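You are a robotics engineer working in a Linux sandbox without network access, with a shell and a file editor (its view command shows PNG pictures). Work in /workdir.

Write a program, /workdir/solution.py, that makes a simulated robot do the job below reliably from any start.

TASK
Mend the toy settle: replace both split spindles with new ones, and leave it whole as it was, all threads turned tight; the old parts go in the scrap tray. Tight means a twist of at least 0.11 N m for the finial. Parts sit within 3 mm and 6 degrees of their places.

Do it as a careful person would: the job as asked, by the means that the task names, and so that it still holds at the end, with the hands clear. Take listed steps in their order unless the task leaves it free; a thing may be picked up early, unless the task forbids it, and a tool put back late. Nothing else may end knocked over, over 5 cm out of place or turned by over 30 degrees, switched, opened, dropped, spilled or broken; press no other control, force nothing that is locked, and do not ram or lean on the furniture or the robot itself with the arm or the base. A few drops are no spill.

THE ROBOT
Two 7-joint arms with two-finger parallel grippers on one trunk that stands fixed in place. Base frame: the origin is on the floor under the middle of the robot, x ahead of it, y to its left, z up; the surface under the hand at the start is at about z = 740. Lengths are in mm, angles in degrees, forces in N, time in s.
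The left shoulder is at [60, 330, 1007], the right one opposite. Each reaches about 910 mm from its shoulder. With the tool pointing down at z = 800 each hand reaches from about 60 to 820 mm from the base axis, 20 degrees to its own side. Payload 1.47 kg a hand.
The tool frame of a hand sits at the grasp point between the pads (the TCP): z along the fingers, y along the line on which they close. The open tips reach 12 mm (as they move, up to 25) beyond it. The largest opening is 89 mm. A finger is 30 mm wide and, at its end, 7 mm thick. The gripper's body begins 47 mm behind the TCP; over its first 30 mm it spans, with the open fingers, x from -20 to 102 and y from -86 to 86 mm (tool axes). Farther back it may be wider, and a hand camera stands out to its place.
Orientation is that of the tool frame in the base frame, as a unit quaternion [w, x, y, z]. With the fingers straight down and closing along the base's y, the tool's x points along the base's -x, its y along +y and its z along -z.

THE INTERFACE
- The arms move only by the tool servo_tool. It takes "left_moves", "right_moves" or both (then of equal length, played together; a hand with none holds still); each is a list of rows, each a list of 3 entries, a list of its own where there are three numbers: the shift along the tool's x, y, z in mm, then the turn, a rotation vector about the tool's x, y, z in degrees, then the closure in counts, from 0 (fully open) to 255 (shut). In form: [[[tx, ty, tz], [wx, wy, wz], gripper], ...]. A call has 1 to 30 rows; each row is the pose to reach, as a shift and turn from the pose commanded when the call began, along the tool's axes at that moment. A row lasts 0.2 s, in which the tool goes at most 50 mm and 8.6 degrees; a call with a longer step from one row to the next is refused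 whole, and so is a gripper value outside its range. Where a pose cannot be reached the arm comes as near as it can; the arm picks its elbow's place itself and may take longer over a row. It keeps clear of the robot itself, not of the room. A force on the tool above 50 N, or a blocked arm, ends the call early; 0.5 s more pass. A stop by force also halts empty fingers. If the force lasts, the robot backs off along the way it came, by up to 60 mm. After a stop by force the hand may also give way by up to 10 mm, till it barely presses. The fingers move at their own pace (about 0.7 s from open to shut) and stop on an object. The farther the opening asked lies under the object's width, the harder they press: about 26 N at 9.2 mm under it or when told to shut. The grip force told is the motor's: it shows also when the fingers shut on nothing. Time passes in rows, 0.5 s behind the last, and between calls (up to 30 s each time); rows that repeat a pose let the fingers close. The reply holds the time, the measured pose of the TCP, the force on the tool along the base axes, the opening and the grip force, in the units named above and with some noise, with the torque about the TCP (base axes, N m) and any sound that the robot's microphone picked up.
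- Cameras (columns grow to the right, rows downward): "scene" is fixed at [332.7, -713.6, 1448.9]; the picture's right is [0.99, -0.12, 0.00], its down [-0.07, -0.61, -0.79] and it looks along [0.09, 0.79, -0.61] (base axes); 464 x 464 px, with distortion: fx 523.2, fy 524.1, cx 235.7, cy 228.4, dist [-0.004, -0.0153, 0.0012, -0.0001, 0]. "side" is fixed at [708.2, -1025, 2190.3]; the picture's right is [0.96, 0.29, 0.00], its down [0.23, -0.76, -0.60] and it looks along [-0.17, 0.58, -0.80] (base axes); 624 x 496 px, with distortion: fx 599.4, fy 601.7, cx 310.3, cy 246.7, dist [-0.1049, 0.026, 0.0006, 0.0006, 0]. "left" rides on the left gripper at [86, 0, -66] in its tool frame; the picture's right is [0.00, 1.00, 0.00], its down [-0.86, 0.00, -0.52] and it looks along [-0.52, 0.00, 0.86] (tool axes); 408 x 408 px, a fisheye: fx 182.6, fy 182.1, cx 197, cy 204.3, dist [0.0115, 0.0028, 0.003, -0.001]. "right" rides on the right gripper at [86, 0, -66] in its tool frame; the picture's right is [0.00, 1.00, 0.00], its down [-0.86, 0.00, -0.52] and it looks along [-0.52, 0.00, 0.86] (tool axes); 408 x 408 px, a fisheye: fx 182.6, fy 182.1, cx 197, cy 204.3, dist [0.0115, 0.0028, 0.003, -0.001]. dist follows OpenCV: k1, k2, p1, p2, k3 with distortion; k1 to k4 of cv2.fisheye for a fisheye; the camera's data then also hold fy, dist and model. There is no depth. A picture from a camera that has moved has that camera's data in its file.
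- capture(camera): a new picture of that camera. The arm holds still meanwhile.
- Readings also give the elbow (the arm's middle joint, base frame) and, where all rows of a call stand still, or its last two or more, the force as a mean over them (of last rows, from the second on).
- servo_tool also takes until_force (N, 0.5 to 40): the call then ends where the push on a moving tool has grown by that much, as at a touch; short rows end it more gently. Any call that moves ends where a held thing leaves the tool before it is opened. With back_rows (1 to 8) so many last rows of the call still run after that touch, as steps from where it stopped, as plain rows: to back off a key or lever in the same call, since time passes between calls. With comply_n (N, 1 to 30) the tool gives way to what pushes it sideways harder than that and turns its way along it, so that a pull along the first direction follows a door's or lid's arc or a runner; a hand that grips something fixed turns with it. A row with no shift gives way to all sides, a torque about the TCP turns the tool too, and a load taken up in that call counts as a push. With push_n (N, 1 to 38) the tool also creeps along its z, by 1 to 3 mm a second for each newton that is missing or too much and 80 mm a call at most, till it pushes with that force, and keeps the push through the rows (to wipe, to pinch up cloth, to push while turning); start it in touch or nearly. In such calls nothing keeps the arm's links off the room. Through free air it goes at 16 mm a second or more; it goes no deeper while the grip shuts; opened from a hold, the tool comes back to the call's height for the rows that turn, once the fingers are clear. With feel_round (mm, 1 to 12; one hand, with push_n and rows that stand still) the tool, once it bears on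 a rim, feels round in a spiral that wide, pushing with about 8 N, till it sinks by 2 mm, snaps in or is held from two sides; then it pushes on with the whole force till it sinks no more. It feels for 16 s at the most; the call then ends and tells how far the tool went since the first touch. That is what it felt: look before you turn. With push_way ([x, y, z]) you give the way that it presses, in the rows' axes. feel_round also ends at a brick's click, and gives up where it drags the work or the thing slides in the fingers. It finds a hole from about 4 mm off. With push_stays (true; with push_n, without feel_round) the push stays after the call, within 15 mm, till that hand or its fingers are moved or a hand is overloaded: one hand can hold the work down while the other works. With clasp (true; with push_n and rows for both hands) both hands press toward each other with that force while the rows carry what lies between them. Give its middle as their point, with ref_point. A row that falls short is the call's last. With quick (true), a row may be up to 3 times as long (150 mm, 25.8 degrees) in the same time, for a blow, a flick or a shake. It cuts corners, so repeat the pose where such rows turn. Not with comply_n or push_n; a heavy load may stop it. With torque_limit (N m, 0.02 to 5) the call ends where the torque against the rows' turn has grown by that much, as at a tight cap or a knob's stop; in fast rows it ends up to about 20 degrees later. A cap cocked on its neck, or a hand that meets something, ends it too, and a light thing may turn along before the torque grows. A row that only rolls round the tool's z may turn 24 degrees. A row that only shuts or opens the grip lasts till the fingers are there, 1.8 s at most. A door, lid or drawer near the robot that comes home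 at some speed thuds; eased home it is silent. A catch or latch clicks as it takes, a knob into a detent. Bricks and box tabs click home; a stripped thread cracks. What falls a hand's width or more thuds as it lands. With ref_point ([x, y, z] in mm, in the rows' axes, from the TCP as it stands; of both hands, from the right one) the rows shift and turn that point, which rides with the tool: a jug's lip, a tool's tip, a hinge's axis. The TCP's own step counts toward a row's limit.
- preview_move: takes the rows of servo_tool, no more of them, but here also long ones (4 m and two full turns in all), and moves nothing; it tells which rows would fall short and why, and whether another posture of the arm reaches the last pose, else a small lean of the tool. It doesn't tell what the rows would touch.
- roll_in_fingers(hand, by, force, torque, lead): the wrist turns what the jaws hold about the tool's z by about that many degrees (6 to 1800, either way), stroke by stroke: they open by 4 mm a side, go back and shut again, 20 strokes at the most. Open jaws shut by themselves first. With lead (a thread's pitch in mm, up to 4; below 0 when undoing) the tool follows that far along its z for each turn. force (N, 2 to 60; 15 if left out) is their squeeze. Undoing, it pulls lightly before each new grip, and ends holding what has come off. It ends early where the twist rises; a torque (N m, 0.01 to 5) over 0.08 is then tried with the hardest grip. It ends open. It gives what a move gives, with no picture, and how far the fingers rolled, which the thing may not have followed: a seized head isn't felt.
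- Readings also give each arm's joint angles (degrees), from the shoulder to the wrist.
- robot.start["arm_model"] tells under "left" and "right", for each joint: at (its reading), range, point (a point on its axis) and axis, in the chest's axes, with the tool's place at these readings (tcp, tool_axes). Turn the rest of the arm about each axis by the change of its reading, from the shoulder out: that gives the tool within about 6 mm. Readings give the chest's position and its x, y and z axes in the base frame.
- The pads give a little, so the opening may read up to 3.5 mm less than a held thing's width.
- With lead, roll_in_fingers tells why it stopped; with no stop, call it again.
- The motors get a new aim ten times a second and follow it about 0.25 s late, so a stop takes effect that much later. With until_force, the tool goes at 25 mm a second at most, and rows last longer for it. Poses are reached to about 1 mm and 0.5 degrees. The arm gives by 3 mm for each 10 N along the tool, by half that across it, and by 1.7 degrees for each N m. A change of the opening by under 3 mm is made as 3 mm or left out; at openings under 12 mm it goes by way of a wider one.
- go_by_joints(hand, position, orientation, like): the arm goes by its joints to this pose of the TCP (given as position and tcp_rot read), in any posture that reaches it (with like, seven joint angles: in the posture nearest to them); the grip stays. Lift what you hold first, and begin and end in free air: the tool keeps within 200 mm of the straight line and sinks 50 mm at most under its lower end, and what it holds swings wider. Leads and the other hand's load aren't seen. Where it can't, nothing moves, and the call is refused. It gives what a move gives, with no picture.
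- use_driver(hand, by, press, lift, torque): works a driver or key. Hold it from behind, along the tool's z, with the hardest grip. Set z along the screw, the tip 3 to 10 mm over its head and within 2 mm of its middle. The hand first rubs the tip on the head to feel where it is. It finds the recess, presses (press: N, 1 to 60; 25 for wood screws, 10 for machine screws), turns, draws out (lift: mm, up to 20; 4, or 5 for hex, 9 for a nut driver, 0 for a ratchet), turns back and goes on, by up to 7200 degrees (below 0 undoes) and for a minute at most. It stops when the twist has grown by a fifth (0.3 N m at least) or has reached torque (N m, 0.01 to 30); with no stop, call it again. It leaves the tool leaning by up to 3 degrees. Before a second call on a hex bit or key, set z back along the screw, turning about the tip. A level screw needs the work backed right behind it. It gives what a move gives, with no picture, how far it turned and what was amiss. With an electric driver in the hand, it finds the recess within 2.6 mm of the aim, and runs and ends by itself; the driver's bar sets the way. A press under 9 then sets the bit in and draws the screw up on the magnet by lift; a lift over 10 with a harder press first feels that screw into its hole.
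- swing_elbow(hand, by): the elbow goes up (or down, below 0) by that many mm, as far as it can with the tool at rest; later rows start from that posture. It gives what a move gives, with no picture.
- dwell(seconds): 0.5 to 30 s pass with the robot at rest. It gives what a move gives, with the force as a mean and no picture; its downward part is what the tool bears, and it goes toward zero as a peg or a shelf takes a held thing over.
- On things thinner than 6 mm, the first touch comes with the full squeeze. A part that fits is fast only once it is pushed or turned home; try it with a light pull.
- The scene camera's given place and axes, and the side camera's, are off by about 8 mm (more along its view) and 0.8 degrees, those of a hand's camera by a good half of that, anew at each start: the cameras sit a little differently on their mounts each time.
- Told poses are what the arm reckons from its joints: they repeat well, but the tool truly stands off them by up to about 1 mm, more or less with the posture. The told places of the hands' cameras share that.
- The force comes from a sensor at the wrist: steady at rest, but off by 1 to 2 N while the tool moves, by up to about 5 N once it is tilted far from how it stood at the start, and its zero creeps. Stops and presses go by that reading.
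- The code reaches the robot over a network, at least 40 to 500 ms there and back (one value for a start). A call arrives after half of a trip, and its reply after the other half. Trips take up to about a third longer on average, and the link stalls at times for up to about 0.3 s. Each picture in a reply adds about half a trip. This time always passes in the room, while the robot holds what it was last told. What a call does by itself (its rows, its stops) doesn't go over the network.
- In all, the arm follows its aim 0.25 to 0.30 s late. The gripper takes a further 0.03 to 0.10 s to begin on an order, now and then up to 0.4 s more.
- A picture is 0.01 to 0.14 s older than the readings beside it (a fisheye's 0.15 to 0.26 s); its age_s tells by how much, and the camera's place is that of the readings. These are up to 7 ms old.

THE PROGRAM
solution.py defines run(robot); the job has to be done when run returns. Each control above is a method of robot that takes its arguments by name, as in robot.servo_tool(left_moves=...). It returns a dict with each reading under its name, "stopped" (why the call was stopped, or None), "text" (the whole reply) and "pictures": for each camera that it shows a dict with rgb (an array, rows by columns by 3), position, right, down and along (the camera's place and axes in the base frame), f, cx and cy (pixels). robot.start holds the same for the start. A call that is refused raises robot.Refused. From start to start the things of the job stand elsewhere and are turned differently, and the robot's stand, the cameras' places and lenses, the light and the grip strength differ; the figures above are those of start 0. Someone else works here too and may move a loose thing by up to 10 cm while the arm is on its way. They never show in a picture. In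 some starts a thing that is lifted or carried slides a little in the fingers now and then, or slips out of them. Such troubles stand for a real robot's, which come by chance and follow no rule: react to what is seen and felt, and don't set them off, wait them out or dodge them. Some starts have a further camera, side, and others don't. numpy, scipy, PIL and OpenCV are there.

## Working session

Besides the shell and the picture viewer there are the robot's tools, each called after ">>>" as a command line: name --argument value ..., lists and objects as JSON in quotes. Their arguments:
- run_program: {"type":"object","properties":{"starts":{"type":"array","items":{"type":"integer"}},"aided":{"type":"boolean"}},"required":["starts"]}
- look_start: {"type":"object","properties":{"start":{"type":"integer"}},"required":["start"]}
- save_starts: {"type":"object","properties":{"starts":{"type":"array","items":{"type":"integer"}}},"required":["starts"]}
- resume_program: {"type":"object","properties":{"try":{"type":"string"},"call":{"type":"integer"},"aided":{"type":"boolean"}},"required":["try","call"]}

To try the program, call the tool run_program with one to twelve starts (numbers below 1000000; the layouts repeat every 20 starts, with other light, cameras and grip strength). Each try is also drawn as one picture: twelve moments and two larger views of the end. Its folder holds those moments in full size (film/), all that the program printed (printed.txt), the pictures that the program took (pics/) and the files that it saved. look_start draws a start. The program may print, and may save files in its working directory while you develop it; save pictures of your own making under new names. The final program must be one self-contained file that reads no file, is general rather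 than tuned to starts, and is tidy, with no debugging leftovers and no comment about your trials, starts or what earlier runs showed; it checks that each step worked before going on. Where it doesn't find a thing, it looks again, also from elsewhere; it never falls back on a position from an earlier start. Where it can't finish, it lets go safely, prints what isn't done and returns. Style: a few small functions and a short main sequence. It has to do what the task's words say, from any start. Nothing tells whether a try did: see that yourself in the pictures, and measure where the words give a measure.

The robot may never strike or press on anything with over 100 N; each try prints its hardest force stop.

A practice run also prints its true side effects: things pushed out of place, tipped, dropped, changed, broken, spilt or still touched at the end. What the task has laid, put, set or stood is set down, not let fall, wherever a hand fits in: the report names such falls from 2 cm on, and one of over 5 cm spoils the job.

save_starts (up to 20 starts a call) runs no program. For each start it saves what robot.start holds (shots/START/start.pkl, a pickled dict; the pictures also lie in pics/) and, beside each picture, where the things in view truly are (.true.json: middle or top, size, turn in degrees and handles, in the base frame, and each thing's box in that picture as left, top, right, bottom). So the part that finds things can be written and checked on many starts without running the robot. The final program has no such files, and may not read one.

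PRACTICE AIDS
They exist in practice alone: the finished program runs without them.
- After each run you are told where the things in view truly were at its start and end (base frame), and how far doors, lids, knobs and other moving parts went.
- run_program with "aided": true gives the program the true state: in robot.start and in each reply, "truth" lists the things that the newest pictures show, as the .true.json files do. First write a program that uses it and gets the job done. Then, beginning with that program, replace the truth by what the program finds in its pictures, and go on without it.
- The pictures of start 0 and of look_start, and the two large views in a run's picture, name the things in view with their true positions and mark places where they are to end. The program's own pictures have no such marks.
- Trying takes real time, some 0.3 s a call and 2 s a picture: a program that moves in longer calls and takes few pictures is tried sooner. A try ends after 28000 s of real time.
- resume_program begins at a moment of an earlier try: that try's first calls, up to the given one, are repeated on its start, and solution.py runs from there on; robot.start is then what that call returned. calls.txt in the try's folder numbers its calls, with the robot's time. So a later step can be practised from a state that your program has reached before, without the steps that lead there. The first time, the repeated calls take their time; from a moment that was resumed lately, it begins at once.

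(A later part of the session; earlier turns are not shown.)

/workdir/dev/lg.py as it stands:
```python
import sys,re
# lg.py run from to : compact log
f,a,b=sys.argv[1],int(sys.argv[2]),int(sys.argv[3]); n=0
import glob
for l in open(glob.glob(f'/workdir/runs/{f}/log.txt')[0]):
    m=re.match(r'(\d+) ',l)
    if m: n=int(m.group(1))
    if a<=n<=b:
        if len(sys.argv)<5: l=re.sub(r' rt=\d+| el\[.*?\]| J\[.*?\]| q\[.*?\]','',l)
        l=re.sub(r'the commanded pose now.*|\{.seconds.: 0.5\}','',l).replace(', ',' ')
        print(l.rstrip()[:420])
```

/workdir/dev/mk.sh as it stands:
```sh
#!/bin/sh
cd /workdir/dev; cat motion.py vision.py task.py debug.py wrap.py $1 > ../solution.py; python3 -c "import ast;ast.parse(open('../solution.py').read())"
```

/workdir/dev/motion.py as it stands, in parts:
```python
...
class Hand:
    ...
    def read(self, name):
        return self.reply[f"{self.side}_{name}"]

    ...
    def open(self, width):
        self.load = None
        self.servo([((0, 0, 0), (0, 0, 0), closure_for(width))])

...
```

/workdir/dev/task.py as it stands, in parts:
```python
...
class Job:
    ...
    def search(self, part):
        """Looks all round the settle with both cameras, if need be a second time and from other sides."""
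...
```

```bash
cd /workdir/dev; python3 lg.py 029_start11 252 312 | grep -v "^      " | cut -c1-130; python3 lg.py 029_start19 258 278 | grep -v "^      " | cut -c1-130
```

```text
252 dwell  t=518.8 r [446.2 31.5 962.4] F[-0.5 -0.4 0.5] T[0.08 -0.05 0.01] w40.0/0.0
253 capture right snap_037_attempt.tighten_finials.take_both_finials
254 servo  t=520.9 l [447.6 248.5 962.7] F[-1.1 0.5 0.6] T[-0.14 -0.04 -0.02] w24.7/28.1
255 servo  t=522.5 r [446.1 31.5 962.4] F[-0.4 -0.3 0.6] T[0.09 -0.07 0.02] w24.4/28.3
256 servo  t=523.9 l [447.6 248.5 962.7] F[-1.0 0.1 1.0] T[-0.08 -0.08 0.07] w24.7/28.1
257 servo  t=525.3 l [447.6 248.5 962.7] F[-0.5 0.3 0.5] T[-0.09 -0.09 0.09] w24.7/28.0
258 servo  t=526.8 l [447.7 248.5 962.7] F[-0.2 0.4 0.6] T[-0.07 -0.05 0.1] w24.7/27.6
259 servo  t=528.1 l [447.7 248.5 962.7] F[-0.5 0.2 0.5] T[-0.03 -0.15 0.15] w24.7/27.8
260 servo  t=529.5 l [447.8 248.6 962.7] F[-0.6 0.7 0.6] T[-0.12 -0.09 0.21] w24.7/28.3
261 servo  t=530.9 r [445.8 31.5 962.4] F[-1.0 -0.3 0.4] T[0.06 0.0 0.02] w24.4/28.3
262 servo  t=532.2 r [445.8 31.5 962.4] F[-0.5 -0.2 0.1] T[0.09 0.0 0.0] w24.4/27.9
263 servo  t=533.5 r [446.1 31.5 962.4] F[-0.7 -0.1 0.2] T[0.06 0.03 0.0] w24.4/28.3
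264 servo  t=534.9 r [446.0 31.5 962.4] F[-0.6 -0.2 0.2] T[0.07 -0.01 0.0] w24.4/27.9
265 servo  t=536.3 r [446.0 31.5 962.4] F[-0.4 -0.4 0.3] T[0.07 -0.01 0.01] w24.4/27.9
266 servo  t=537.7 r [446.0 31.5 962.4] F[0.0 -0.5 0.3] T[0.07 0.01 0.0] w24.4/28.2
267 servo  t=539.1 r [446.0 31.5 962.3] F[-0.1 -0.6 0.3] T[0.09 -0.04 0.02] w24.4/27.6
268 servo  t=540.5 r [446.0 31.5 962.3] F[-0.2 -0.3 0.5] T[0.06 0.0 0.02] w24.4/27.7
269 servo  t=541.9 r [446.0 31.5 962.3] F[-0.5 -0.3 0.2] T[0.05 -0.04 0.05] w24.4/27.5
270 servo  t=543.4 r [446.0 31.5 962.3] F[-0.7 -0.2 0.4] T[0.05 -0.06 0.05] w24.4/27.5
271 servo  t=544.7 r [446.0 31.5 962.3] F[-0.5 -0.4 0.2] T[0.07 -0.03 0.08] w24.4/28.0
272 servo  t=546.1 r [446.0 31.5 962.3] F[0.0 -0.6 0.4] T[0.02 -0.02 0.1] w24.4/28.1
273 servo  t=547.6 r [446.0 31.5 962.3] F[0.6 -0.9 0.2] T[0.02 -0.03 0.06] w24.4/27.9
274 servo  t=549.0 r [445.9 31.5 962.3] F[-0.1 0.3 0.3] T[0.16 0.03 0.11] w24.4/27.6
275 servo  t=550.3 r [445.8 31.5 962.3] F[-1.4 -0.2 0.5] T[-0.06 -0.06 0.23] w24.4/28.1
!!! TROUBLE the finial does not get tight in attempt.tighten_finials.tighten
276 servo  t=551.7 l [447.9 248.6 962.7] F[-0.8 0.6 0.2] T[-0.11 -0.12 -0.01] w38.0/0.1
277 servo  t=553.0 r [446.7 32.1 962.4] F[-0.3 -0.1 0.2] T[0.03 -0.01 0.01] w38.0/0.0
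278 servo  t=554.9 l [447.4 248.7 1055.3] F[-0.4 0.3 0.3] T[-0.06 -0.09 -0.01] w38.0/0.0
279 servo  t=556.7 r [445.9 31.1 1055.3] F[-0.4 -0.2 0.0] T[0.05 -0.03 0.0] w38.0/0.2
280 servo  t=557.8 l [447.4 248.6 1055.0] F[-0.5 0.2 0.4] T[-0.05 -0.09 -0.01] w41.1/0.1
281 servo  t=559.4 l [446.0 247.8 1054.9] F[-0.6 0.7 0.5] T[-0.12 -0.09 -0.01] w41.1/0.0
282 servo  t=560.9 l [446.4 247.6 1004.8] F[-0.6 0.4 0.7] T[-0.07 -0.09 0.0] w41.1/0.1
283 dwell  t=562.3 l [446.3 247.7 1005.1] F[-0.6 0.5 0.7] T[-0.09 -0.09 0.01] w41.1/0.1
284 capture left snap_038_take_both_finials.hover.find
285 servo {'until_force': 5} t=565.9 l [447.8 247.8 963.0] F[-0.7 0.4 0.5] T[-0.08 -0.11 0.0] w41.1/0.1
286 dwell  t=567.3 l [447.8 247.8 962.9] F[-0.7 0.4 0.5] T[-0.07 -0.11 -0.01] w41.1/0.1
287 capture left snap_039_attempt.tighten_finials.take_both_finials
288 servo  t=569.2 r [446.0 31.2 1055.2] F[-0.5 -0.3 0.3] T[0.06 -0.04 0.01] w41.1/0.2
289 go_by {'position': [444.9121370854702 32.3074607419899 1055.0] 'orientation': [0.0 0.8394732945287351 -0.543400945686582 0.0] 
290 servo  t=573.0 r [445.3 31.6 1005.5] F[-0.4 -0.8 0.8] T[0.14 -0.03 0.0] w41.1/0.1
291 dwell  t=574.4 r [444.6 32.8 1004.4] F[-0.4 -0.4 0.3] T[0.1 -0.03 0.0] w41.1/0.1
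292 capture right snap_040_take_both_finials.hover.find
293 servo {'until_force': 5} t=577.9 r [445.1 32.2 962.2] F[-0.5 -0.3 0.4] T[0.07 -0.04 0.02] w41.1/0.0
294 dwell  t=579.3 r [445.1 32.2 962.4] F[-0.3 -0.3 0.6] T[0.06 -0.02 0.01] w41.1/0.1
295 capture right snap_041_attempt.tighten_finials.take_both_finials
296 servo  t=581.6 l [447.8 247.9 962.9] F[-0.5 0.7 0.5] T[-0.02 -0.1 -0.03] w24.7/27.9
297 servo  t=583.2 r [445.2 32.2 962.4] F[-0.4 -0.4 0.6] T[0.03 -0.06 0.03] w24.7/28.0
298 servo  t=584.7 l [447.9 248.0 962.9] F[0.3 0.7 0.3] T[0.02 -0.19 0.1] w24.7/27.6
299 servo  t=586.1 l [448.0 248.0 962.9] F[-0.7 0.3 0.9] T[-0.03 -0.11 0.15] w24.4/27.7
300 servo  t=587.5 l [448.0 248.2 962.9] F[-0.6 0.9 0.2] T[-0.12 -0.16 0.2] w24.4/28.4
301 servo  t=588.8 r [444.8 32.3 962.4] F[-0.9 -0.4 0.9] T[-0.01 0.16 0.14] w24.7/28.0
302 servo  t=591.0 r [445.3 32.0 962.3] F[0.1 -2.2 0.7] T[0.03 0.09 0.01] w24.4/27.9
303 servo  t=592.4 r [444.9 32.7 962.3] F[-0.2 -2.2 0.7] T[0.1 -0.15 0.18] w24.4/28.1
304 servo  t=593.8 r [444.8 32.7 962.4] F[0.3 -0.5 0.5] T[0.07 0.05 0.07] w24.4/28.0
305 servo  t=595.2 r [445.0 33.0 962.4] F[-2.1 -1.6 1.4] T[0.07 0.19 0.2] w24.4/28.2
306 servo  t=596.5 r [445.3 33.0 962.4] F[-0.9 -0.4 0.6] T[0.1 -0.2 0.3] w24.4/27.9
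307 servo  t=597.9 l [448.1 248.5 963.0] F[0.0 0.6 0.2] T[-0.11 0.0 -0.02] w38.0/0.0
308 servo  t=599.2 r [445.3 32.9 962.5] F[-0.6 -0.6 0.6] T[0.11 -0.05 0.0] w38.0/0.0
309 servo  t=601.0 l [448.4 247.8 1055.0] F[-0.2 0.3 0.1] T[-0.05 -0.04 -0.01] w38.0/0.0
310 servo  t=602.9 r [445.2 32.8 1055.3] F[-0.3 -0.5 0.0] T[0.09 0.0 0.0] w38.0/0.0
311 go_by {'position': [410.23985101388524 -260.285817953747 1060.0] 'orientation': [0.0 1.0 6.123233995736766e-17 0.0] 'like': [1
312 servo  t=607.5 r [409.9 -260.6 1060.9] F[-0.2 -0.4 0.4] T[0.08 0.0 0.0] w38.0/0.0
258 servo  t=416.8 l [446.8 148.3 962.9] F[-1.7 0.1 0.7] T[-0.01 -0.22 0.1] w24.4/22.9
259 servo  t=417.8 l [446.8 148.3 962.9] F[-0.5 0.4 0.4] T[-0.04 -0.03 0.15] w24.4/23.4
260 servo  t=418.8 l [446.9 148.4 962.9] F[-0.3 0.0 0.1] T[0.03 -0.11 0.15] w24.4/22.5
261 servo  t=419.7 l [446.9 148.6 962.9] F[-0.8 0.4 0.5] T[-0.03 -0.19 0.19] w24.4/23.4
262 servo  t=420.7 l [447.0 148.6 962.9] F[-1.0 0.4 0.4] T[-0.02 -0.16 0.19] w24.8/23.0
263 servo  t=421.7 r [447.3 -68.7 963.1] F[-0.2 -0.3 0.0] T[0.04 -0.02 0.02] w24.4/22.6
264 servo  t=422.7 r [447.3 -68.7 963.1] F[-0.1 -0.3 -0.2] T[0.04 0.0 0.0] w24.4/22.6
265 servo  t=423.7 r [447.2 -68.7 963.1] F[-0.4 -0.3 0.2] T[0.0 0.02 -0.01] w24.4/22.7
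266 servo  t=424.7 r [447.2 -68.7 963.1] F[-0.2 -0.2 -0.2] T[0.02 0.0 0.02] w24.4/23.1
267 servo  t=425.7 r [447.2 -68.7 963.1] F[0.0 -0.4 -0.2] T[0.04 0.02 0.02] w24.4/22.5
268 servo  t=426.6 r [447.2 -68.7 963.1] F[-0.1 -0.1 -0.1] T[0.01 0.02 -0.01] w24.4/23.3
269 servo  t=427.6 r [447.2 -68.7 963.1] F[-0.2 -0.2 -0.2] T[0.03 -0.01 0.01] w24.4/23.0
270 servo  t=428.6 r [447.1 -68.7 963.1] F[-0.3 -0.3 -0.1] T[0.02 -0.02 0.04] w24.4/22.9
271 servo  t=429.6 r [447.1 -68.7 963.0] F[0.0 -0.2 0.0] T[0.03 -0.01 0.04] w24.4/22.7
272 servo  t=430.6 r [447.1 -68.7 963.0] F[-0.3 -0.3 0.1] T[0.01 -0.02 0.04] w24.4/22.9
273 servo  t=431.6 r [447.1 -68.7 963.0] F[0.0 -0.4 0.1] T[0.01 0.0 0.05] w24.4/22.6
274 servo  t=432.6 r [447.1 -68.7 963.0] F[-0.2 -0.4 0.1] T[-0.02 -0.02 0.08] w24.4/22.6
275 servo  t=433.6 r [447.0 -68.7 963.0] F[-0.2 -0.4 -0.1] T[0.11 0.01 0.06] w24.4/22.6
276 servo  t=434.6 r [447.0 -68.7 963.0] F[0.2 0.1 -0.2] T[-0.03 -0.11 0.2] w24.4/22.8
277 servo  t=435.5 r [447.0 -68.7 963.0] F[0.0 -0.4 -0.2] T[0.08 0.06 0.15] w24.4/23.1
!!! TROUBLE the finial does not get tight in attempt.tighten_finials.tighten
278 servo  t=436.5 l [447.0 148.5 962.8] F[-0.4 0.2 0.1] T[0.0 -0.05 0.01] w38.3/0.0
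```

```bash
cd /workdir/dev; sh mk.sh
```

```text
(no output)
```

>>> run_program --starts '[100,101,102,103,104,105,106,107,108,109,110,111]'

```text
start 100: the program ran to its end; ended at 1428 s after 751 calls; force stops 0; side effects: none; picture: runs/030_start100/film.png
truly, at the start (base frame, mm): toy settle seat middle [410.0, 40.0, 841.0], turned -90.0 degrees; cream spindle middle [446.0, 112.0, 867.0], turned -90.0 degrees; cream spindle middle [490.0, 295.0, 805.0], turned -90.0 degrees; cream spindle middle [446.0, 40.0, 867.0], turned -90.0 degrees; cream spindle middle [446.0, 4.0, 867.0], turned -90.0 degrees; cream spindle middle [490.0, 245.0, 805.0], turned -90.0 degrees; crest rail middle [446.0, 40.0, 928.0], turned -90.0 degrees; finial middle [446.0, 148.0, 950.0], turned -90.0 degrees; finial middle [446.0, -68.0, 950.0], turned -90.0 degrees; split spindle middle [446.0, 76.0, 867.0], turned -90.0 degrees; split spindle middle [446.0, -32.0, 867.0], turned -90.0 degrees; scrap top [517.0, -221.0, 745.0], turned -75.0 degrees; stubby wax brush middle [315.0, -300.0, 783.0], turned -90.0 degrees; brown wax pot middle [355.0, -360.0, 766.0], turned -90.0 degrees; scrap tray middle [517.0, -221.0, 755.0], turned -75.0 degrees; wax pot lid middle [270.0, -360.0, 746.0], turned -90.0 degrees
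truly, at the end (base frame, mm): toy settle seat middle [411.0, 37.0, 841.0], turned -91.0 degrees; cream spindle middle [449.0, 109.0, 867.0], turned -91.0 degrees; cream spindle middle [446.0, -35.0, 867.0], turned 28.0 degrees; cream spindle middle [447.0, 37.0, 867.0], turned -91.0 degrees; cream spindle middle [447.0, 1.0, 867.0], turned -91.0 degrees; cream spindle middle [448.0, 73.0, 867.0], turned -91.0 degrees; crest rail middle [447.0, 36.0, 928.0], turned -91.0 degrees; finial middle [449.0, 145.0, 950.0], turned 27.0 degrees; finial middle [445.0, -71.0, 950.0], turned 12.0 degrees; split spindle middle [509.0, -205.0, 753.0], turned -75.0 degrees; split spindle middle [518.0, -235.0, 753.0], turned -75.0 degrees; scrap top [517.0, -221.0, 745.0], turned -75.0 degrees; stubby wax brush middle [315.0, -300.0, 783.0], turned -90.0 degrees; brown wax pot middle [355.0, -360.0, 766.0], turned -90.0 degrees; white wax pot middle [355.0, -440.0, 766.0], turned -90.0 degrees; yellow wax pot middle [355.0, -520.0, 766.0], turned -90.0 degrees
   (trouble t=477.4 call 267: the new spindle slipped out of the left hand in go.servo.check_load)
the new spindle slipped out of the left hand
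   seen new spindle [ 107. -129.    7.] yaw -9 slope -0 up -0.00 None
   grip right False [  0. -36.  18.] lean [ 0.  0. -0.] yaw 90 call 310
   seen new spindle [-154.   93.    7.] yaw -6 slope 0 up 0.00 None
   grip right True [ 0. 20. 18.] lean [-0. -0.  0.] yaw -90 call 365
   (trouble t=690.4 call 373: the new spindle slipped out of the right hand in rise.servo.check_load)
the new spindle slipped out of the right hand
   seen new spindle [-152.   87.   20.] yaw -5 slope -3 up -0.06 None
   grip right True [ 0. 20. 18.] lean [ 0. -0.  0.] yaw -90 call 452
   (trouble t=837.4 call 460: the fingers did not close on the new spindle in retrieve.pick_up.grip)
the fingers did not close on the new spindle
   seen new spindle [-156.   90.    7.] yaw -12 slope 0 up 0.00 None
   grip right True [ 0. 20. 18.] lean [ 0.  0. -0.] yaw -90 call 503
The settle is mended.
t 1427.2 calls 751 real 1640

start 101: the program ran to its end; ended at 924 s after 498 calls; force stops 0; side effects: none; picture: runs/030_start101/film.png
truly, at the start (base frame, mm): toy settle seat middle [410.0, 40.0, 841.0], turned -90.0 degrees; cream spindle middle [446.0, 112.0, 867.0], turned -90.0 degrees; cream spindle middle [511.0, 286.0, 805.0], turned -84.0 degrees; cream spindle middle [446.0, 40.0, 867.0], turned -90.0 degrees; cream spindle middle [446.0, 4.0, 867.0], turned -90.0 degrees; cream spindle middle [516.0, 236.0, 805.0], turned -84.0 degrees; crest rail middle [446.0, 40.0, 928.0], turned -90.0 degrees; finial middle [446.0, 148.0, 950.0], turned -90.0 degrees; finial middle [446.0, -68.0, 950.0], turned -90.0 degrees; split spindle middle [446.0, 76.0, 867.0], turned -90.0 degrees; split spindle middle [446.0, -32.0, 867.0], turned -90.0 degrees; scrap top [517.0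, -249.0, 745.0], turned -101.0 degrees; stubby wax brush middle [315.0, -300.0, 783.0], turned -90.0 degrees; scrap tray middle [517.0, -249.0, 755.0], turned -101.0 degrees; brown wax pot middle [355.0, -360.0, 766.0], turned -90.0 degrees; spindle block middle [513.0, 261.0, 753.0], turned -84.0 degrees
truly, at the end (base frame, mm): toy settle seat middle [409.0, 42.0, 841.0], turned -89.0 degrees; cream spindle middle [445.0, 115.0, 867.0], turned -89.0 degrees; cream spindle middle [446.0, -29.0, 867.0], turned -89.0 degrees; cream spindle middle [445.0, 43.0, 867.0], turned -89.0 degrees; cream spindle middle [445.0, 7.0, 867.0], turned -89.0 degrees; cream spindle middle [445.0, 78.0, 867.0], turned -90.0 degrees; crest rail middle [445.0, 43.0, 928.0], turned -89.0 degrees; finial middle [444.0, 151.0, 950.0], turned 28.0 degrees; finial middle [446.0, -65.0, 950.0], turned 18.0 degrees; split spindle middle [518.0, -233.0, 753.0], turned -101.0 degrees; split spindle middle [510.0, -264.0, 753.0], turned -101.0 degrees; scrap top [517.0, -249.0, 745.0], turned -101.0 degrees; stubby wax brush middle [315.0, -300.0, 783.0], turned -90.0 degrees; brown wax pot middle [355.0, -360.0, 766.0], turned -90.0 degrees; white wax pot middle [355.0, -440.0, 766.0], turned -90.0 degrees; wax pot lid middle [270.0, -360.0, 746.0], turned -90.0 degrees
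   (trouble t=666.6 call 377: the finial does not take the thread in put_together.attempt.put_on_finial)
the finial does not take the thread
The settle is mended.
t 924.1 calls 498 real 1182

start 102: the program ran to its end; ended at 883 s after 486 calls; force stops 0; side effects: none; picture: runs/030_start102/film.png
truly, at the start (base frame, mm): toy settle seat middle [410.0, 40.0, 841.0], turned -90.0 degrees; cream spindle middle [446.0, 112.0, 867.0], turned -90.0 degrees; cream spindle middle [511.0, 289.0, 805.0], turned -88.0 degrees; cream spindle middle [446.0, 40.0, 867.0], turned -90.0 degrees; cream spindle middle [446.0, 4.0, 867.0], turned -90.0 degrees; cream spindle middle [513.0, 239.0, 805.0], turned -88.0 degrees; crest rail middle [446.0, 40.0, 928.0], turned -90.0 degrees; finial middle [446.0, 148.0, 950.0], turned -90.0 degrees; finial middle [446.0, -68.0, 950.0], turned -90.0 degrees; split spindle middle [446.0, 76.0, 867.0], turned -90.0 degrees; split spindle middle [446.0, -32.0, 867.0], turned -90.0 degrees; scrap top [540.0, -211.0, 745.0], turned -98.0 degrees; stubby wax brush middle [315.0, -300.0, 783.0], turned -90.0 degrees
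truly, at the end (base frame, mm): toy settle seat middle [410.0, 40.0, 841.0], turned -91.0 degrees; cream spindle middle [447.0, 111.0, 867.0], turned -91.0 degrees; cream spindle middle [445.0, -33.0, 867.0], turned -91.0 degrees; cream spindle middle [446.0, 40.0, 867.0], turned -91.0 degrees; cream spindle middle [446.0, 4.0, 867.0], turned -91.0 degrees; cream spindle middle [446.0, 75.0, 867.0], turned -90.0 degrees; crest rail middle [446.0, 40.0, 928.0], turned -91.0 degrees; finial middle [447.0, 148.0, 950.0], turned 26.0 degrees; finial middle [445.0, -68.0, 950.0], turned 22.0 degrees; split spindle middle [539.0, -195.0, 753.0], turned -98.0 degrees; split spindle middle [534.0, -229.0, 753.0], turned -99.0 degrees; scrap top [540.0, -211.0, 745.0], turned -98.0 degrees; stubby wax brush middle [315.0, -300.0, 783.0], turned -90.0 degrees; brown wax pot middle [355.0, -360.0, 766.0], turned -90.0 degrees; white wax pot middle [355.0, -440.0, 766.0], turned -90.0 degrees; yellow wax pot middle [355.0, -520.0, 766.0], turned -90.0 degrees
The settle is mended.
t 883.1 calls 486 real 1181

start 103: the program ran to its end; ended at 978 s after 561 calls; force stops 0; side effects: none; picture: runs/030_start103/film.png
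truly, at the start (base frame, mm): toy settle seat middle [410.0, 40.0, 841.0], turned -90.0 degrees; cream spindle middle [446.0, 112.0, 867.0], turned -90.0 degrees; cream spindle middle [523.0, 281.0, 805.0], turned -84.0 degrees; cream spindle middle [446.0, 40.0, 867.0], turned -90.0 degrees; cream spindle middle [446.0, 4.0, 867.0], turned -90.0 degrees; cream spindle middle [528.0, 232.0, 805.0], turned -84.0 degrees; crest rail middle [446.0, 40.0, 928.0], turned -90.0 degrees; finial middle [446.0, 148.0, 950.0], turned -90.0 degrees; finial middle [446.0, -68.0, 950.0], turned -90.0 degrees; split spindle middle [446.0, 76.0, 867.0], turned -90.0 degrees; split spindle middle [446.0, -32.0, 867.0], turned -90.0 degrees; scrap top [575.0, -246.0, 745.0], turned -70.0 degrees; stubby wax brush middle [315.0, -300.0, 783.0], turned -90.0 degrees; brown wax pot middle [355.0, -360.0, 766.0], turned -90.0 degrees; scrap tray middle [575.0, -246.0, 755.0], turned -70.0 degrees; wax pot lid middle [270.0, -360.0, 746.0], turned -90.0 degrees
truly, at the end (base frame, mm): toy settle seat middle [412.0, 40.0, 841.0], turned -90.0 degrees; cream spindle middle [448.0, 111.0, 867.0], turned -90.0 degrees; cream spindle middle [447.0, -33.0, 867.0], turned -91.0 degrees; cream spindle middle [447.0, 40.0, 867.0], turned -90.0 degrees; cream spindle middle [447.0, 4.0, 867.0], turned -90.0 degrees; cream spindle middle [448.0, 75.0, 867.0], turned -91.0 degrees; crest rail middle [448.0, 39.0, 928.0], turned -90.0 degrees; finial middle [448.0, 147.0, 950.0], turned 15.0 degrees; finial middle [447.0, -69.0, 950.0], turned 25.0 degrees; split spindle middle [565.0, -231.0, 753.0], turned -70.0 degrees; split spindle middle [578.0, -263.0, 753.0], turned -70.0 degrees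; scrap top [575.0, -246.0, 745.0], turned -70.0 degrees; stubby wax brush middle [315.0, -300.0, 783.0], turned -90.0 degrees; brown wax pot middle [355.0, -360.0, 766.0], turned -90.0 degrees; white wax pot middle [355.0, -440.0, 766.0], turned -90.0 degrees; yellow wax pot middle [355.0, -520.0, 766.0], turned -90.0 degrees
   (trouble t=556.5 call 334: the left hand was stopped: stopped in row 17 (left hand): the force on the tool changed by as much as was asked; the commanded pose now lies on the row's line, as far along as the tool got in put_on_rail.take_rail.ease)
the left hand was stopped: stopped in row 17 (left hand): the force on the tool changed by as much as was asked; the commanded pose now lies on the row's line, as far along as the tool got
   (trouble t=567.0 call 345: the rail has been moved in attempt.put_on_rail.take_rail)
the rail has been moved
   seen rail [-190. -142.   20.] yaw -1 slope 0 up 1.00 None
   grip right True [-0. 30. 18.] lean [-0. -0.  0.] yaw -90 call 387
The settle is mended.
t 977.7 calls 561 real 1229

start 104: the program ran to its end; ended at 852 s after 481 calls; force stops 0; side effects: none; picture: runs/030_start104/film.png
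truly, at the start (base frame, mm): toy settle seat middle [460.0, 40.0, 841.0], turned -90.0 degrees; cream spindle middle [496.0, 112.0, 867.0], turned -90.0 degrees; cream spindle middle [560.0, 299.0, 805.0], turned -81.0 degrees; cream spindle middle [496.0, 40.0, 867.0], turned -90.0 degrees; cream spindle middle [496.0, 4.0, 867.0], turned -90.0 degrees; cream spindle middle [568.0, 250.0, 805.0], turned -81.0 degrees; crest rail middle [496.0, 40.0, 928.0], turned -90.0 degrees; finial middle [496.0, 148.0, 950.0], turned -90.0 degrees; finial middle [496.0, -68.0, 950.0], turned -90.0 degrees; split spindle middle [496.0, 76.0, 867.0], turned -90.0 degrees; split spindle middle [496.0, -32.0, 867.0], turned -90.0 degrees; scrap top [614.0, -244.0, 745.0], turned -97.0 degrees; stubby wax brush middle [365.0, -300.0, 783.0], turned -90.0 degrees
truly, at the end (base frame, mm): toy settle seat middle [461.0, 38.0, 841.0], turned -91.0 degrees; cream spindle middle [497.0, 109.0, 867.0], turned -91.0 degrees; cream spindle middle [495.0, -34.0, 867.0], turned -91.0 degrees; cream spindle middle [496.0, 38.0, 867.0], turned -91.0 degrees; cream spindle middle [496.0, 2.0, 867.0], turned -91.0 degrees; cream spindle middle [497.0, 73.0, 867.0], turned -91.0 degrees; crest rail middle [497.0, 37.0, 928.0], turned -91.0 degrees; finial middle [498.0, 146.0, 950.0], turned 24.0 degrees; finial middle [495.0, -70.0, 950.0], turned 19.0 degrees; split spindle middle [613.0, -230.0, 753.0], turned -97.0 degrees; split spindle middle [609.0, -258.0, 753.0], turned -97.0 degrees; scrap top [614.0, -244.0, 745.0], turned -97.0 degrees; stubby wax brush middle [365.0, -300.0, 783.0], turned -90.0 degrees; brown wax pot middle [405.0, -360.0, 766.0], turned -90.0 degrees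; white wax pot middle [405.0, -440.0, 766.0], turned -90.0 degrees; yellow wax pot middle [405.0, -520.0, 766.0], turned -90.0 degrees
The settle is mended.
t 851.5 calls 481 real 1182

start 105: the program ran to its end; ended at 1026 s after 489 calls; force stops 0; side effects: none; picture: runs/030_start105/film.png
truly, at the start (base frame, mm): toy settle seat middle [410.0, 40.0, 841.0], turned -90.0 degrees; cream spindle middle [446.0, 112.0, 867.0], turned -90.0 degrees; cream spindle middle [528.0, 280.0, 805.0], turned -93.0 degrees; cream spindle middle [446.0, 40.0, 867.0], turned -90.0 degrees; cream spindle middle [446.0, 4.0, 867.0], turned -90.0 degrees; cream spindle middle [525.0, 230.0, 805.0], turned -93.0 degrees; crest rail middle [446.0, 40.0, 928.0], turned -90.0 degrees; finial middle [446.0, 148.0, 950.0], turned -90.0 degrees; finial middle [446.0, -68.0, 950.0], turned -90.0 degrees; split spindle middle [446.0, 76.0, 867.0], turned -90.0 degrees; split spindle middle [446.0, -32.0, 867.0], turned -90.0 degrees; scrap top [491.0, -232.0, 745.0], turned -88.0 degrees; stubby wax brush middle [315.0, -300.0, 783.0], turned -90.0 degrees; brown wax pot middle [355.0, -360.0, 766.0], turned -90.0 degrees; scrap tray middle [491.0, -232.0, 755.0], turned -88.0 degrees
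truly, at the end (base frame, mm): toy settle seat middle [410.0, 41.0, 841.0], turned -89.0 degrees; cream spindle middle [445.0, 113.0, 867.0], turned -89.0 degrees; cream spindle middle [447.0, -31.0, 867.0], turned -90.0 degrees; cream spindle middle [446.0, 41.0, 867.0], turned -89.0 degrees; cream spindle middle [447.0, 5.0, 867.0], turned -89.0 degrees; cream spindle middle [446.0, 77.0, 867.0], turned -89.0 degrees; crest rail middle [446.0, 41.0, 928.0], turned -89.0 degrees; finial middle [445.0, 149.0, 950.0], turned 26.0 degrees; finial middle [448.0, -67.0, 950.0], turned 22.0 degrees; split spindle middle [488.0, -215.0, 753.0], turned -88.0 degrees; split spindle middle [488.0, -246.0, 753.0], turned -88.0 degrees; scrap top [491.0, -232.0, 745.0], turned -88.0 degrees; stubby wax brush middle [315.0, -300.0, 783.0], turned -90.0 degrees; brown wax pot middle [355.0, -360.0, 766.0], turned -90.0 degrees; white wax pot middle [355.0, -440.0, 766.0], turned -90.0 degrees; yellow wax pot middle [355.0, -520.0, 766.0], turned -90.0 degrees
The settle is mended.
t 1025.2 calls 489 real 1353

start 106: the program ran to its end; ended at 863 s after 473 calls; force stops 0; side effects: none; picture: runs/030_start106/film.png
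truly, at the start (base frame, mm): toy settle seat middle [410.0, 90.0, 841.0], turned -90.0 degrees; cream spindle middle [446.0, 162.0, 867.0], turned -90.0 degrees; cream spindle middle [497.0, 344.0, 805.0], turned -88.0 degrees; cream spindle middle [446.0, 90.0, 867.0], turned -90.0 degrees; cream spindle middle [446.0, 54.0, 867.0], turned -90.0 degrees; cream spindle middle [498.0, 294.0, 805.0], turned -88.0 degrees; crest rail middle [446.0, 90.0, 928.0], turned -90.0 degrees; finial middle [446.0, 198.0, 950.0], turned -90.0 degrees; finial middle [446.0, -18.0, 950.0], turned -90.0 degrees; split spindle middle [446.0, 126.0, 867.0], turned -90.0 degrees; split spindle middle [446.0, 18.0, 867.0], turned -90.0 degrees; scrap top [532.0, -157.0, 745.0], turned -77.0 degrees; stubby wax brush middle [315.0, -250.0, 783.0], turned -90.0 degrees; brown wax pot middle [355.0, -310.0, 766.0], turned -90.0 degrees
truly, at the end (base frame, mm): toy settle seat middle [411.0, 90.0, 841.0], turned -90.0 degrees; cream spindle middle [447.0, 162.0, 867.0], turned -90.0 degrees; cream spindle middle [447.0, 18.0, 867.0], turned -90.0 degrees; cream spindle middle [447.0, 90.0, 867.0], turned -90.0 degrees; cream spindle middle [447.0, 54.0, 867.0], turned -90.0 degrees; cream spindle middle [447.0, 126.0, 867.0], turned -91.0 degrees; crest rail middle [447.0, 90.0, 928.0], turned -90.0 degrees; finial middle [447.0, 198.0, 950.0], turned 26.0 degrees; finial middle [447.0, -18.0, 950.0], turned 27.0 degrees; split spindle middle [525.0, -145.0, 753.0], turned -78.0 degrees; split spindle middle [533.0, -174.0, 753.0], turned -79.0 degrees; scrap top [532.0, -157.0, 745.0], turned -77.0 degrees; stubby wax brush middle [315.0, -250.0, 783.0], turned -90.0 degrees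; brown wax pot middle [355.0, -310.0, 766.0], turned -90.0 degrees; white wax pot middle [355.0, -390.0, 766.0], turned -90.0 degrees; yellow wax pot middle [355.0, -470.0, 766.0], turned -90.0 degrees
The settle is mended.
t 863.1 calls 473 real 1127

start 107: the program ran to its end; ended at 1021 s after 560 calls; force stops 0; side effects: none; picture: runs/030_start107/film.png
truly, at the start (base frame, mm): toy settle seat middle [460.0, 40.0, 841.0], turned -90.0 degrees; cream spindle middle [496.0, 112.0, 867.0], turned -90.0 degrees; cream spindle middle [540.0, 295.0, 805.0], turned -90.0 degrees; cream spindle middle [496.0, 40.0, 867.0], turned -90.0 degrees; cream spindle middle [496.0, 4.0, 867.0], turned -90.0 degrees; cream spindle middle [540.0, 245.0, 805.0], turned -90.0 degrees; crest rail middle [496.0, 40.0, 928.0], turned -90.0 degrees; finial middle [496.0, 148.0, 950.0], turned -90.0 degrees; finial middle [496.0, -68.0, 950.0], turned -90.0 degrees; split spindle middle [496.0, 76.0, 867.0], turned -90.0 degrees; split spindle middle [496.0, -32.0, 867.0], turned -90.0 degrees; scrap top [558.0, -253.0, 745.0], turned -97.0 degrees; stubby wax brush middle [365.0, -300.0, 783.0], turned -90.0 degrees
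truly, at the end (base frame, mm): toy settle seat middle [461.0, 40.0, 841.0], turned -91.0 degrees; cream spindle middle [497.0, 112.0, 867.0], turned -91.0 degrees; cream spindle middle [496.0, -33.0, 867.0], turned -91.0 degrees; cream spindle middle [497.0, 40.0, 867.0], turned -91.0 degrees; cream spindle middle [496.0, 4.0, 867.0], turned -91.0 degrees; cream spindle middle [497.0, 76.0, 867.0], turned -90.0 degrees; crest rail middle [497.0, 40.0, 928.0], turned -91.0 degrees; finial middle [498.0, 148.0, 950.0], turned 24.0 degrees; finial middle [496.0, -68.0, 950.0], turned 24.0 degrees; split spindle middle [557.0, -238.0, 753.0], turned -97.0 degrees; split spindle middle [553.0, -269.0, 753.0], turned -96.0 degrees; scrap top [558.0, -253.0, 745.0], turned -97.0 degrees; stubby wax brush middle [365.0, -300.0, 783.0], turned -90.0 degrees; brown wax pot middle [405.0, -360.0, 766.0], turned -90.0 degrees; white wax pot middle [405.0, -440.0, 766.0], turned -90.0 degrees; yellow wax pot middle [405.0, -520.0, 766.0], turned -90.0 degrees
   (trouble t=581.1 call 332: the left hand was stopped: stopped in row 16 (left hand): the force on the tool changed by as much as was asked; the commanded pose now lies on the row's line, as far along as the tool got in put_on_rail.take_rail.ease)
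the left hand was stopped: stopped in row 16 (left hand): the force on the tool changed by as much as was asked; the commanded pose now lies on the row's line, as far along as the tool got
   (trouble t=592.9 call 343: the rail has been moved in attempt.put_on_rail.take_rail)
the rail has been moved
   seen rail [-160.  -27.   20.] yaw 1 slope 0 up 1.00 None
   grip right True [ 0. 30. 18.] lean [-0.  0.  0.] yaw -90 call 385
The settle is mended.
t 1020.3 calls 560 real 1334

start 108: the program ran to its end; ended at 994 s after 502 calls; force stops 0; side effects: none; picture: runs/030_start108/film.png
truly, at the start (base frame, mm): toy settle seat middle [510.0, 40.0, 841.0], turned -90.0 degrees; cream spindle middle [546.0, 112.0, 867.0], turned -90.0 degrees; cream spindle middle [590.0, 295.0, 805.0], turned -90.0 degrees; cream spindle middle [546.0, 40.0, 867.0], turned -90.0 degrees; cream spindle middle [546.0, 4.0, 867.0], turned -90.0 degrees; cream spindle middle [590.0, 245.0, 805.0], turned -90.0 degrees; crest rail middle [546.0, 40.0, 928.0], turned -90.0 degrees; finial middle [546.0, 148.0, 950.0], turned -90.0 degrees; finial middle [546.0, -68.0, 950.0], turned -90.0 degrees; split spindle middle [546.0, 76.0, 867.0], turned -90.0 degrees; split spindle middle [546.0, -32.0, 867.0], turned -90.0 degrees; scrap top [674.0, -229.0, 745.0], turned -103.0 degrees; stubby wax brush middle [415.0, -300.0, 783.0], turned -90.0 degrees
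truly, at the end (base frame, mm): toy settle seat middle [512.0, 39.0, 841.0], turned -91.0 degrees; cream spindle middle [549.0, 110.0, 867.0], turned -91.0 degrees; cream spindle middle [547.0, -34.0, 867.0], turned -91.0 degrees; cream spindle middle [548.0, 38.0, 867.0], turned -91.0 degrees; cream spindle middle [548.0, 3.0, 867.0], turned -91.0 degrees; cream spindle middle [549.0, 74.0, 867.0], turned -91.0 degrees; crest rail middle [548.0, 39.0, 928.0], turned -91.0 degrees; finial middle [549.0, 146.0, 950.0], turned 21.0 degrees; finial middle [547.0, -70.0, 950.0], turned 21.0 degrees; split spindle middle [676.0, -211.0, 753.0], turned -102.0 degrees; split spindle middle [668.0, -241.0, 752.0], turned -102.0 degrees; scrap top [674.0, -229.0, 745.0], turned -103.0 degrees; stubby wax brush middle [415.0, -300.0, 783.0], turned -90.0 degrees; brown wax pot middle [455.0, -360.0, 766.0], turned -90.0 degrees; white wax pot middle [455.0, -440.0, 766.0], turned -90.0 degrees; yellow wax pot middle [455.0, -520.0, 766.0], turned -90.0 degrees
The settle is mended.
t 993.7 calls 502 real 1315

start 109: the program ran to its end; ended at 978 s after 532 calls; force stops 0; side effects: none; picture: runs/030_start109/film.png
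truly, at the start (base frame, mm): toy settle seat middle [410.0, 40.0, 841.0], turned -90.0 degrees; cream spindle middle [446.0, 112.0, 867.0], turned -90.0 degrees; cream spindle middle [490.0, 295.0, 805.0], turned -90.0 degrees; cream spindle middle [446.0, 40.0, 867.0], turned -90.0 degrees; cream spindle middle [446.0, 4.0, 867.0], turned -90.0 degrees; cream spindle middle [490.0, 245.0, 805.0], turned -90.0 degrees; crest rail middle [446.0, 40.0, 928.0], turned -90.0 degrees; finial middle [446.0, 148.0, 950.0], turned -90.0 degrees; finial middle [446.0, -68.0, 950.0], turned -90.0 degrees; split spindle middle [446.0, 76.0, 867.0], turned -90.0 degrees; split spindle middle [446.0, -32.0, 867.0], turned -90.0 degrees; scrap top [515.0, -221.0, 745.0], turned -94.0 degrees; spindle block middle [490.0, 270.0, 753.0], turned -90.0 degrees; stubby wax brush middle [315.0, -300.0, 783.0], turned -90.0 degrees
truly, at the end (base frame, mm): toy settle seat middle [411.0, 39.0, 841.0], turned -90.0 degrees; cream spindle middle [447.0, 111.0, 867.0], turned -90.0 degrees; cream spindle middle [446.0, -33.0, 867.0], turned -91.0 degrees; cream spindle middle [447.0, 39.0, 867.0], turned -90.0 degrees; cream spindle middle [447.0, 3.0, 867.0], turned -90.0 degrees; cream spindle middle [447.0, 75.0, 867.0], turned -91.0 degrees; crest rail middle [447.0, 39.0, 928.0], turned -91.0 degrees; finial middle [448.0, 147.0, 950.0], turned 13.0 degrees; finial middle [446.0, -69.0, 950.0], turned 24.0 degrees; split spindle middle [511.0, -206.0, 753.0], turned -95.0 degrees; split spindle middle [510.0, -237.0, 753.0], turned -95.0 degrees; scrap top [515.0, -221.0, 745.0], turned -94.0 degrees; stubby wax brush middle [315.0, -300.0, 783.0], turned -90.0 degrees;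 brown wax pot middle [355.0, -360.0, 766.0], turned -90.0 degrees; white wax pot middle [355.0, -440.0, 766.0], turned -90.0 degrees; yellow wax pot middle [355.0, -520.0, 766.0], turned -90.0 degrees
   (trouble t=313.5 call 173: the rail slipped out of the left hand in go.servo.check_load)
the rail slipped out of the left hand
   seen rail [-145.  -69.   20.] yaw 0 slope 0 up 1.00 None
   grip right True [ 0. 30. 18.] lean [-0.  0.  0.] yaw -90 call 217
The settle is mended.
t 977.8 calls 532 real 1280

start 110: the program ran to its end; ended at 988 s after 535 calls; force stops 0; side effects: none; picture: runs/030_start110/film.png
truly, at the start (base frame, mm): toy settle seat middle [410.0, 40.0, 841.0], turned -90.0 degrees; cream spindle middle [446.0, 112.0, 867.0], turned -90.0 degrees; cream spindle middle [490.0, 295.0, 805.0], turned -90.0 degrees; cream spindle middle [446.0, 40.0, 867.0], turned -90.0 degrees; cream spindle middle [446.0, 4.0, 867.0], turned -90.0 degrees; cream spindle middle [490.0, 245.0, 805.0], turned -90.0 degrees; crest rail middle [446.0, 40.0, 928.0], turned -90.0 degrees; finial middle [446.0, 148.0, 950.0], turned -90.0 degrees; finial middle [446.0, -68.0, 950.0], turned -90.0 degrees; split spindle middle [446.0, 76.0, 867.0], turned -90.0 degrees; split spindle middle [446.0, -32.0, 867.0], turned -90.0 degrees; scrap top [498.0, -206.0, 745.0], turned -94.0 degrees; stubby wax brush middle [315.0, -300.0, 783.0], turned -90.0 degrees; spindle block middle [490.0, 270.0, 753.0], turned -90.0 degrees; scrap tray middle [498.0, -206.0, 755.0], turned -94.0 degrees; brown wax pot middle [355.0, -360.0, 766.0], turned -90.0 degrees
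truly, at the end (base frame, mm): toy settle seat middle [411.0, 39.0, 841.0], turned -91.0 degrees; cream spindle middle [447.0, 111.0, 867.0], turned -91.0 degrees; cream spindle middle [446.0, -33.0, 867.0], turned -91.0 degrees; cream spindle middle [447.0, 39.0, 867.0], turned -91.0 degrees; cream spindle middle [446.0, 3.0, 867.0], turned -91.0 degrees; cream spindle middle [447.0, 75.0, 867.0], turned -91.0 degrees; crest rail middle [446.0, 39.0, 928.0], turned -91.0 degrees; finial middle [448.0, 147.0, 950.0], turned 25.0 degrees; finial middle [445.0, -69.0, 950.0], turned 14.0 degrees; split spindle middle [497.0, -190.0, 753.0], turned -93.0 degrees; split spindle middle [495.0, -223.0, 753.0], turned -93.0 degrees; scrap top [498.0, -206.0, 745.0], turned -94.0 degrees; stubby wax brush middle [315.0, -300.0, 783.0], turned -90.0 degrees; brown wax pot middle [355.0, -360.0, 766.0], turned -90.0 degrees; white wax pot middle [355.0, -440.0, 766.0], turned -90.0 degrees; yellow wax pot middle [355.0, -520.0, 766.0], turned -90.0 degrees
   (trouble t=307.5 call 169: the rail slipped out of the left hand in go.servo.check_load)
the rail slipped out of the left hand
   seen rail [-89. -33.  20.] yaw -2 slope 0 up 1.00 None
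   grip right False [-10.  30.  27.] lean [  0. -24.   0.] yaw -90 call 212
The settle is mended.
t 987.5 calls 535 real 1323

start 111: the program ran to its end; ended at 874 s after 507 calls; force stops 0; side effects: none; picture: runs/030_start111/film.png
truly, at the start (base frame, mm): toy settle seat middle [410.0, 140.0, 841.0], turned -90.0 degrees; cream spindle middle [446.0, 212.0, 867.0], turned -90.0 degrees; cream spindle middle [502.0, 401.0, 805.0], turned -96.0 degrees; cream spindle middle [446.0, 140.0, 867.0], turned -90.0 degrees; cream spindle middle [446.0, 104.0, 867.0], turned -90.0 degrees; cream spindle middle [497.0, 351.0, 805.0], turned -96.0 degrees; crest rail middle [446.0, 140.0, 928.0], turned -90.0 degrees; finial middle [446.0, 248.0, 950.0], turned -90.0 degrees; finial middle [446.0, 32.0, 950.0], turned -90.0 degrees; split spindle middle [446.0, 176.0, 867.0], turned -90.0 degrees; split spindle middle [446.0, 68.0, 867.0], turned -90.0 degrees; scrap top [565.0, -113.0, 745.0], turned -89.0 degrees; scrap tray middle [565.0, -113.0, 755.0], turned -89.0 degrees; stubby wax brush middle [315.0, -200.0, 783.0], turned -90.0 degrees; brown wax pot middle [355.0, -260.0, 766.0], turned -90.0 degrees; spindle block middle [500.0, 376.0, 753.0], turned -96.0 degrees
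truly, at the end (base frame, mm): toy settle seat middle [410.0, 139.0, 841.0], turned -90.0 degrees; cream spindle middle [446.0, 210.0, 867.0], turned -90.0 degrees; cream spindle middle [446.0, 66.0, 867.0], turned -90.0 degrees; cream spindle middle [446.0, 139.0, 867.0], turned -90.0 degrees; cream spindle middle [446.0, 103.0, 867.0], turned -90.0 degrees; cream spindle middle [446.0, 174.0, 867.0], turned -90.0 degrees; crest rail middle [446.0, 139.0, 928.0], turned -90.0 degrees; finial middle [446.0, 247.0, 950.0], turned 29.0 degrees; finial middle [446.0, 31.0, 950.0], turned 27.0 degrees; split spindle middle [560.0, -97.0, 753.0], turned -89.0 degrees; split spindle middle [560.0, -126.0, 753.0], turned -89.0 degrees; scrap top [565.0, -113.0, 745.0], turned -89.0 degrees; stubby wax brush middle [315.0, -200.0, 783.0], turned -90.0 degrees; brown wax pot middle [355.0, -260.0, 766.0], turned -90.0 degrees; white wax pot middle [355.0, -340.0, 766.0], turned -90.0 degrees; yellow wax pot middle [355.0, -420.0, 766.0], turned -90.0 degrees
The settle is mended.
t 874.0 calls 507 real 1145
```

View /workdir/runs/030_start100/film.png

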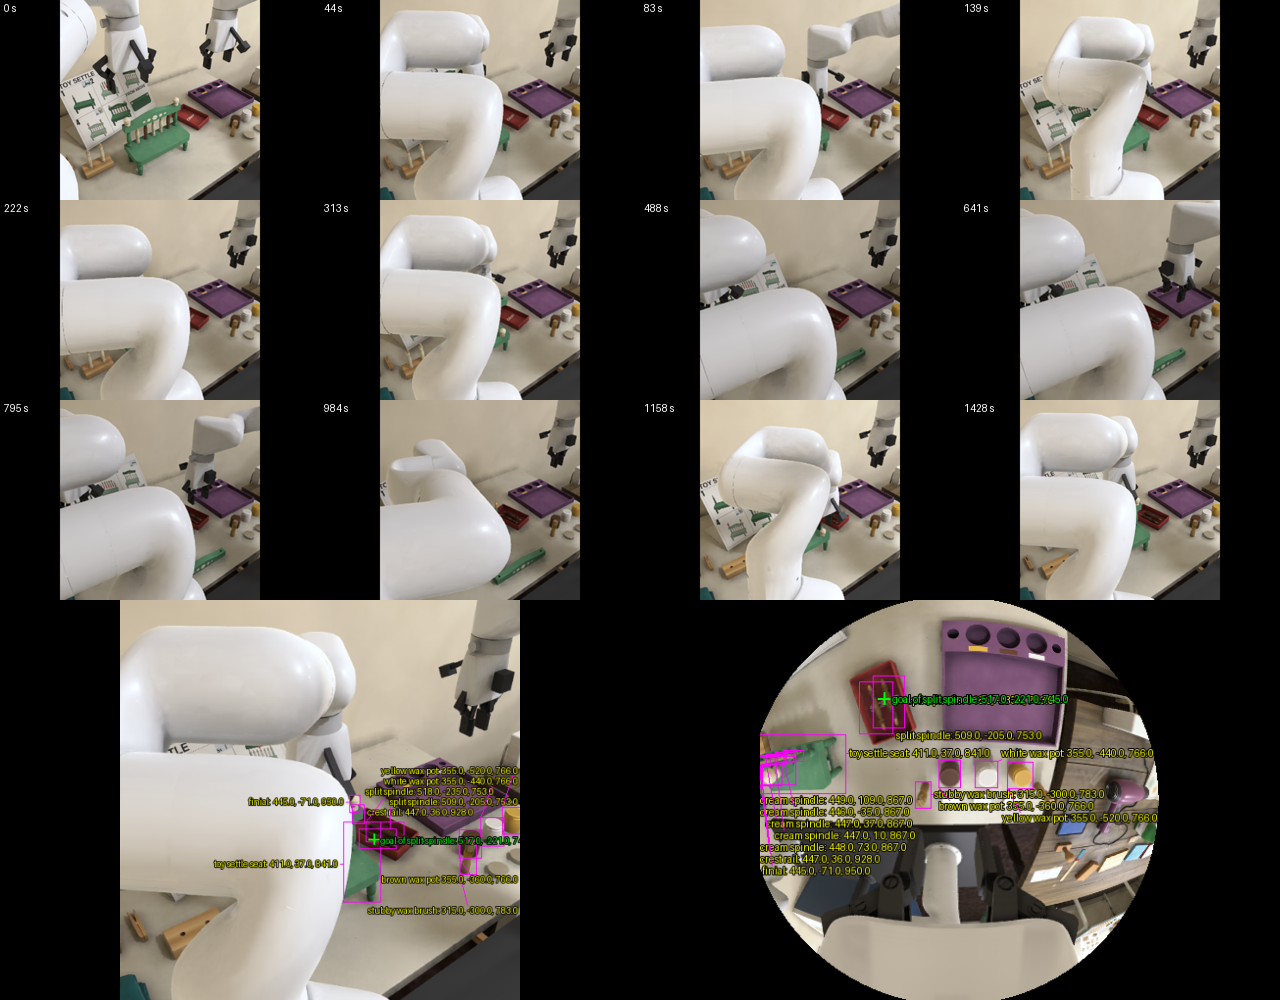

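```bash
cd /workdir/dev; cat > tw.py <<'EOF'
import sys,re,glob
for d in sorted(glob.glob(f'/workdir/runs/{sys.argv[1]}_start*')):
    L=open(d+'/log.txt').read().split('\n')
    idx=[i for i,l in enumerate(L) if 'tighten_finials.take_both' in l]
    out={'l':[],'r':[]}
    for l in L[idx[-1]:]:
        m=re.search(r' ([lr]) \[.*T\[(.*?)\] w([\d.]+)',l)
        if m and 'servo' in l:
            if float(m.group(3))>30: break
            out[m.group(1)].append(float(m.group(2).split(',')[2]))
    print(d[-8:],out['l'],out['r'], [l[-60:] for l in L if re.search('crack|thud',l)][:4])
EOF
python3 tw.py 030
```

```text
start100 [0.01, 0.03, 0.04, 0.05, 0.06, 0.07, 0.13, 0.19, 0.21] [0.01, 0.17, 0.16, 0.11, 0.13, 0.19, 0.15, 0.25, 0.18] ['ng left the tool; the commanded pose is now the measured one']
start101 [-0.01, 0.03, 0.04, 0.07, 0.09, 0.12, 0.07, 0.16, 0.17] [0.03, 0.08, 0.12, 0.15, 0.07, 0.21, 0.29] []
start102 [-0.01, 0.04, 0.04, 0.06, 0.09, 0.1, 0.18, 0.16] [0.02, 0.04, 0.08, 0.05, 0.18, 0.11, 0.21, 0.22] []
start103 [0.04, 0.11, 0.15, 0.11, 0.1, 0.27, 0.25] [0.02, 0.07, 0.1, 0.12, 0.12, 0.2, 0.25] []
start104 [0.02, 0.07, 0.08, 0.07, 0.11, 0.17, 0.09, 0.15, 0.21, 0.23] [0.01, 0.1, 0.14, 0.13, 0.16, 0.2] []
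start105 [-0.02, 0.03, 0.04, 0.05, 0.07, 0.07, 0.15, 0.11, 0.2, 0.2] [-0.02, -0.02, 0.02, 0.06, 0.11, 0.14, 0.05, 0.03, 0.08, 0.13, 0.11, 0.13, 0.13] []
start106 [-0.02, 0.11, 0.18, 0.24] [0.07, 0.18, 0.2] []
start107 [-0.03, 0.04, 0.02, 0.03, 0.09, 0.1, 0.09, 0.09, 0.14, 0.15] [0.0, 0.03, 0.08, 0.13, 0.16, 0.2] []
start108 [0.01, 0.1, 0.15, 0.2, 0.15, 0.25, 0.16] [-0.02, 0.05, 0.12, 0.04, 0.15, 0.19] []
start109 [-0.02, 0.13, 0.14, 0.05, 0.13, 0.13, 0.21, 0.17] [0.05, 0.1, 0.18, 0.2] []
start110 [0.0, 0.05, 0.06, 0.14, 0.11, 0.09, 0.07, 0.11, 0.17, 0.19] [-0.02, 0.1, 0.11, 0.12, 0.15, 0.11, 0.24, 0.23] ['ng left the tool; the commanded pose is now the measured one']
start111 [0.01, 0.07, 0.08, 0.11, 0.16, 0.11, 0.1, 0.17, 0.18] [0.0, 0.04, 0.06, 0.04, 0.14, 0.15] []
```

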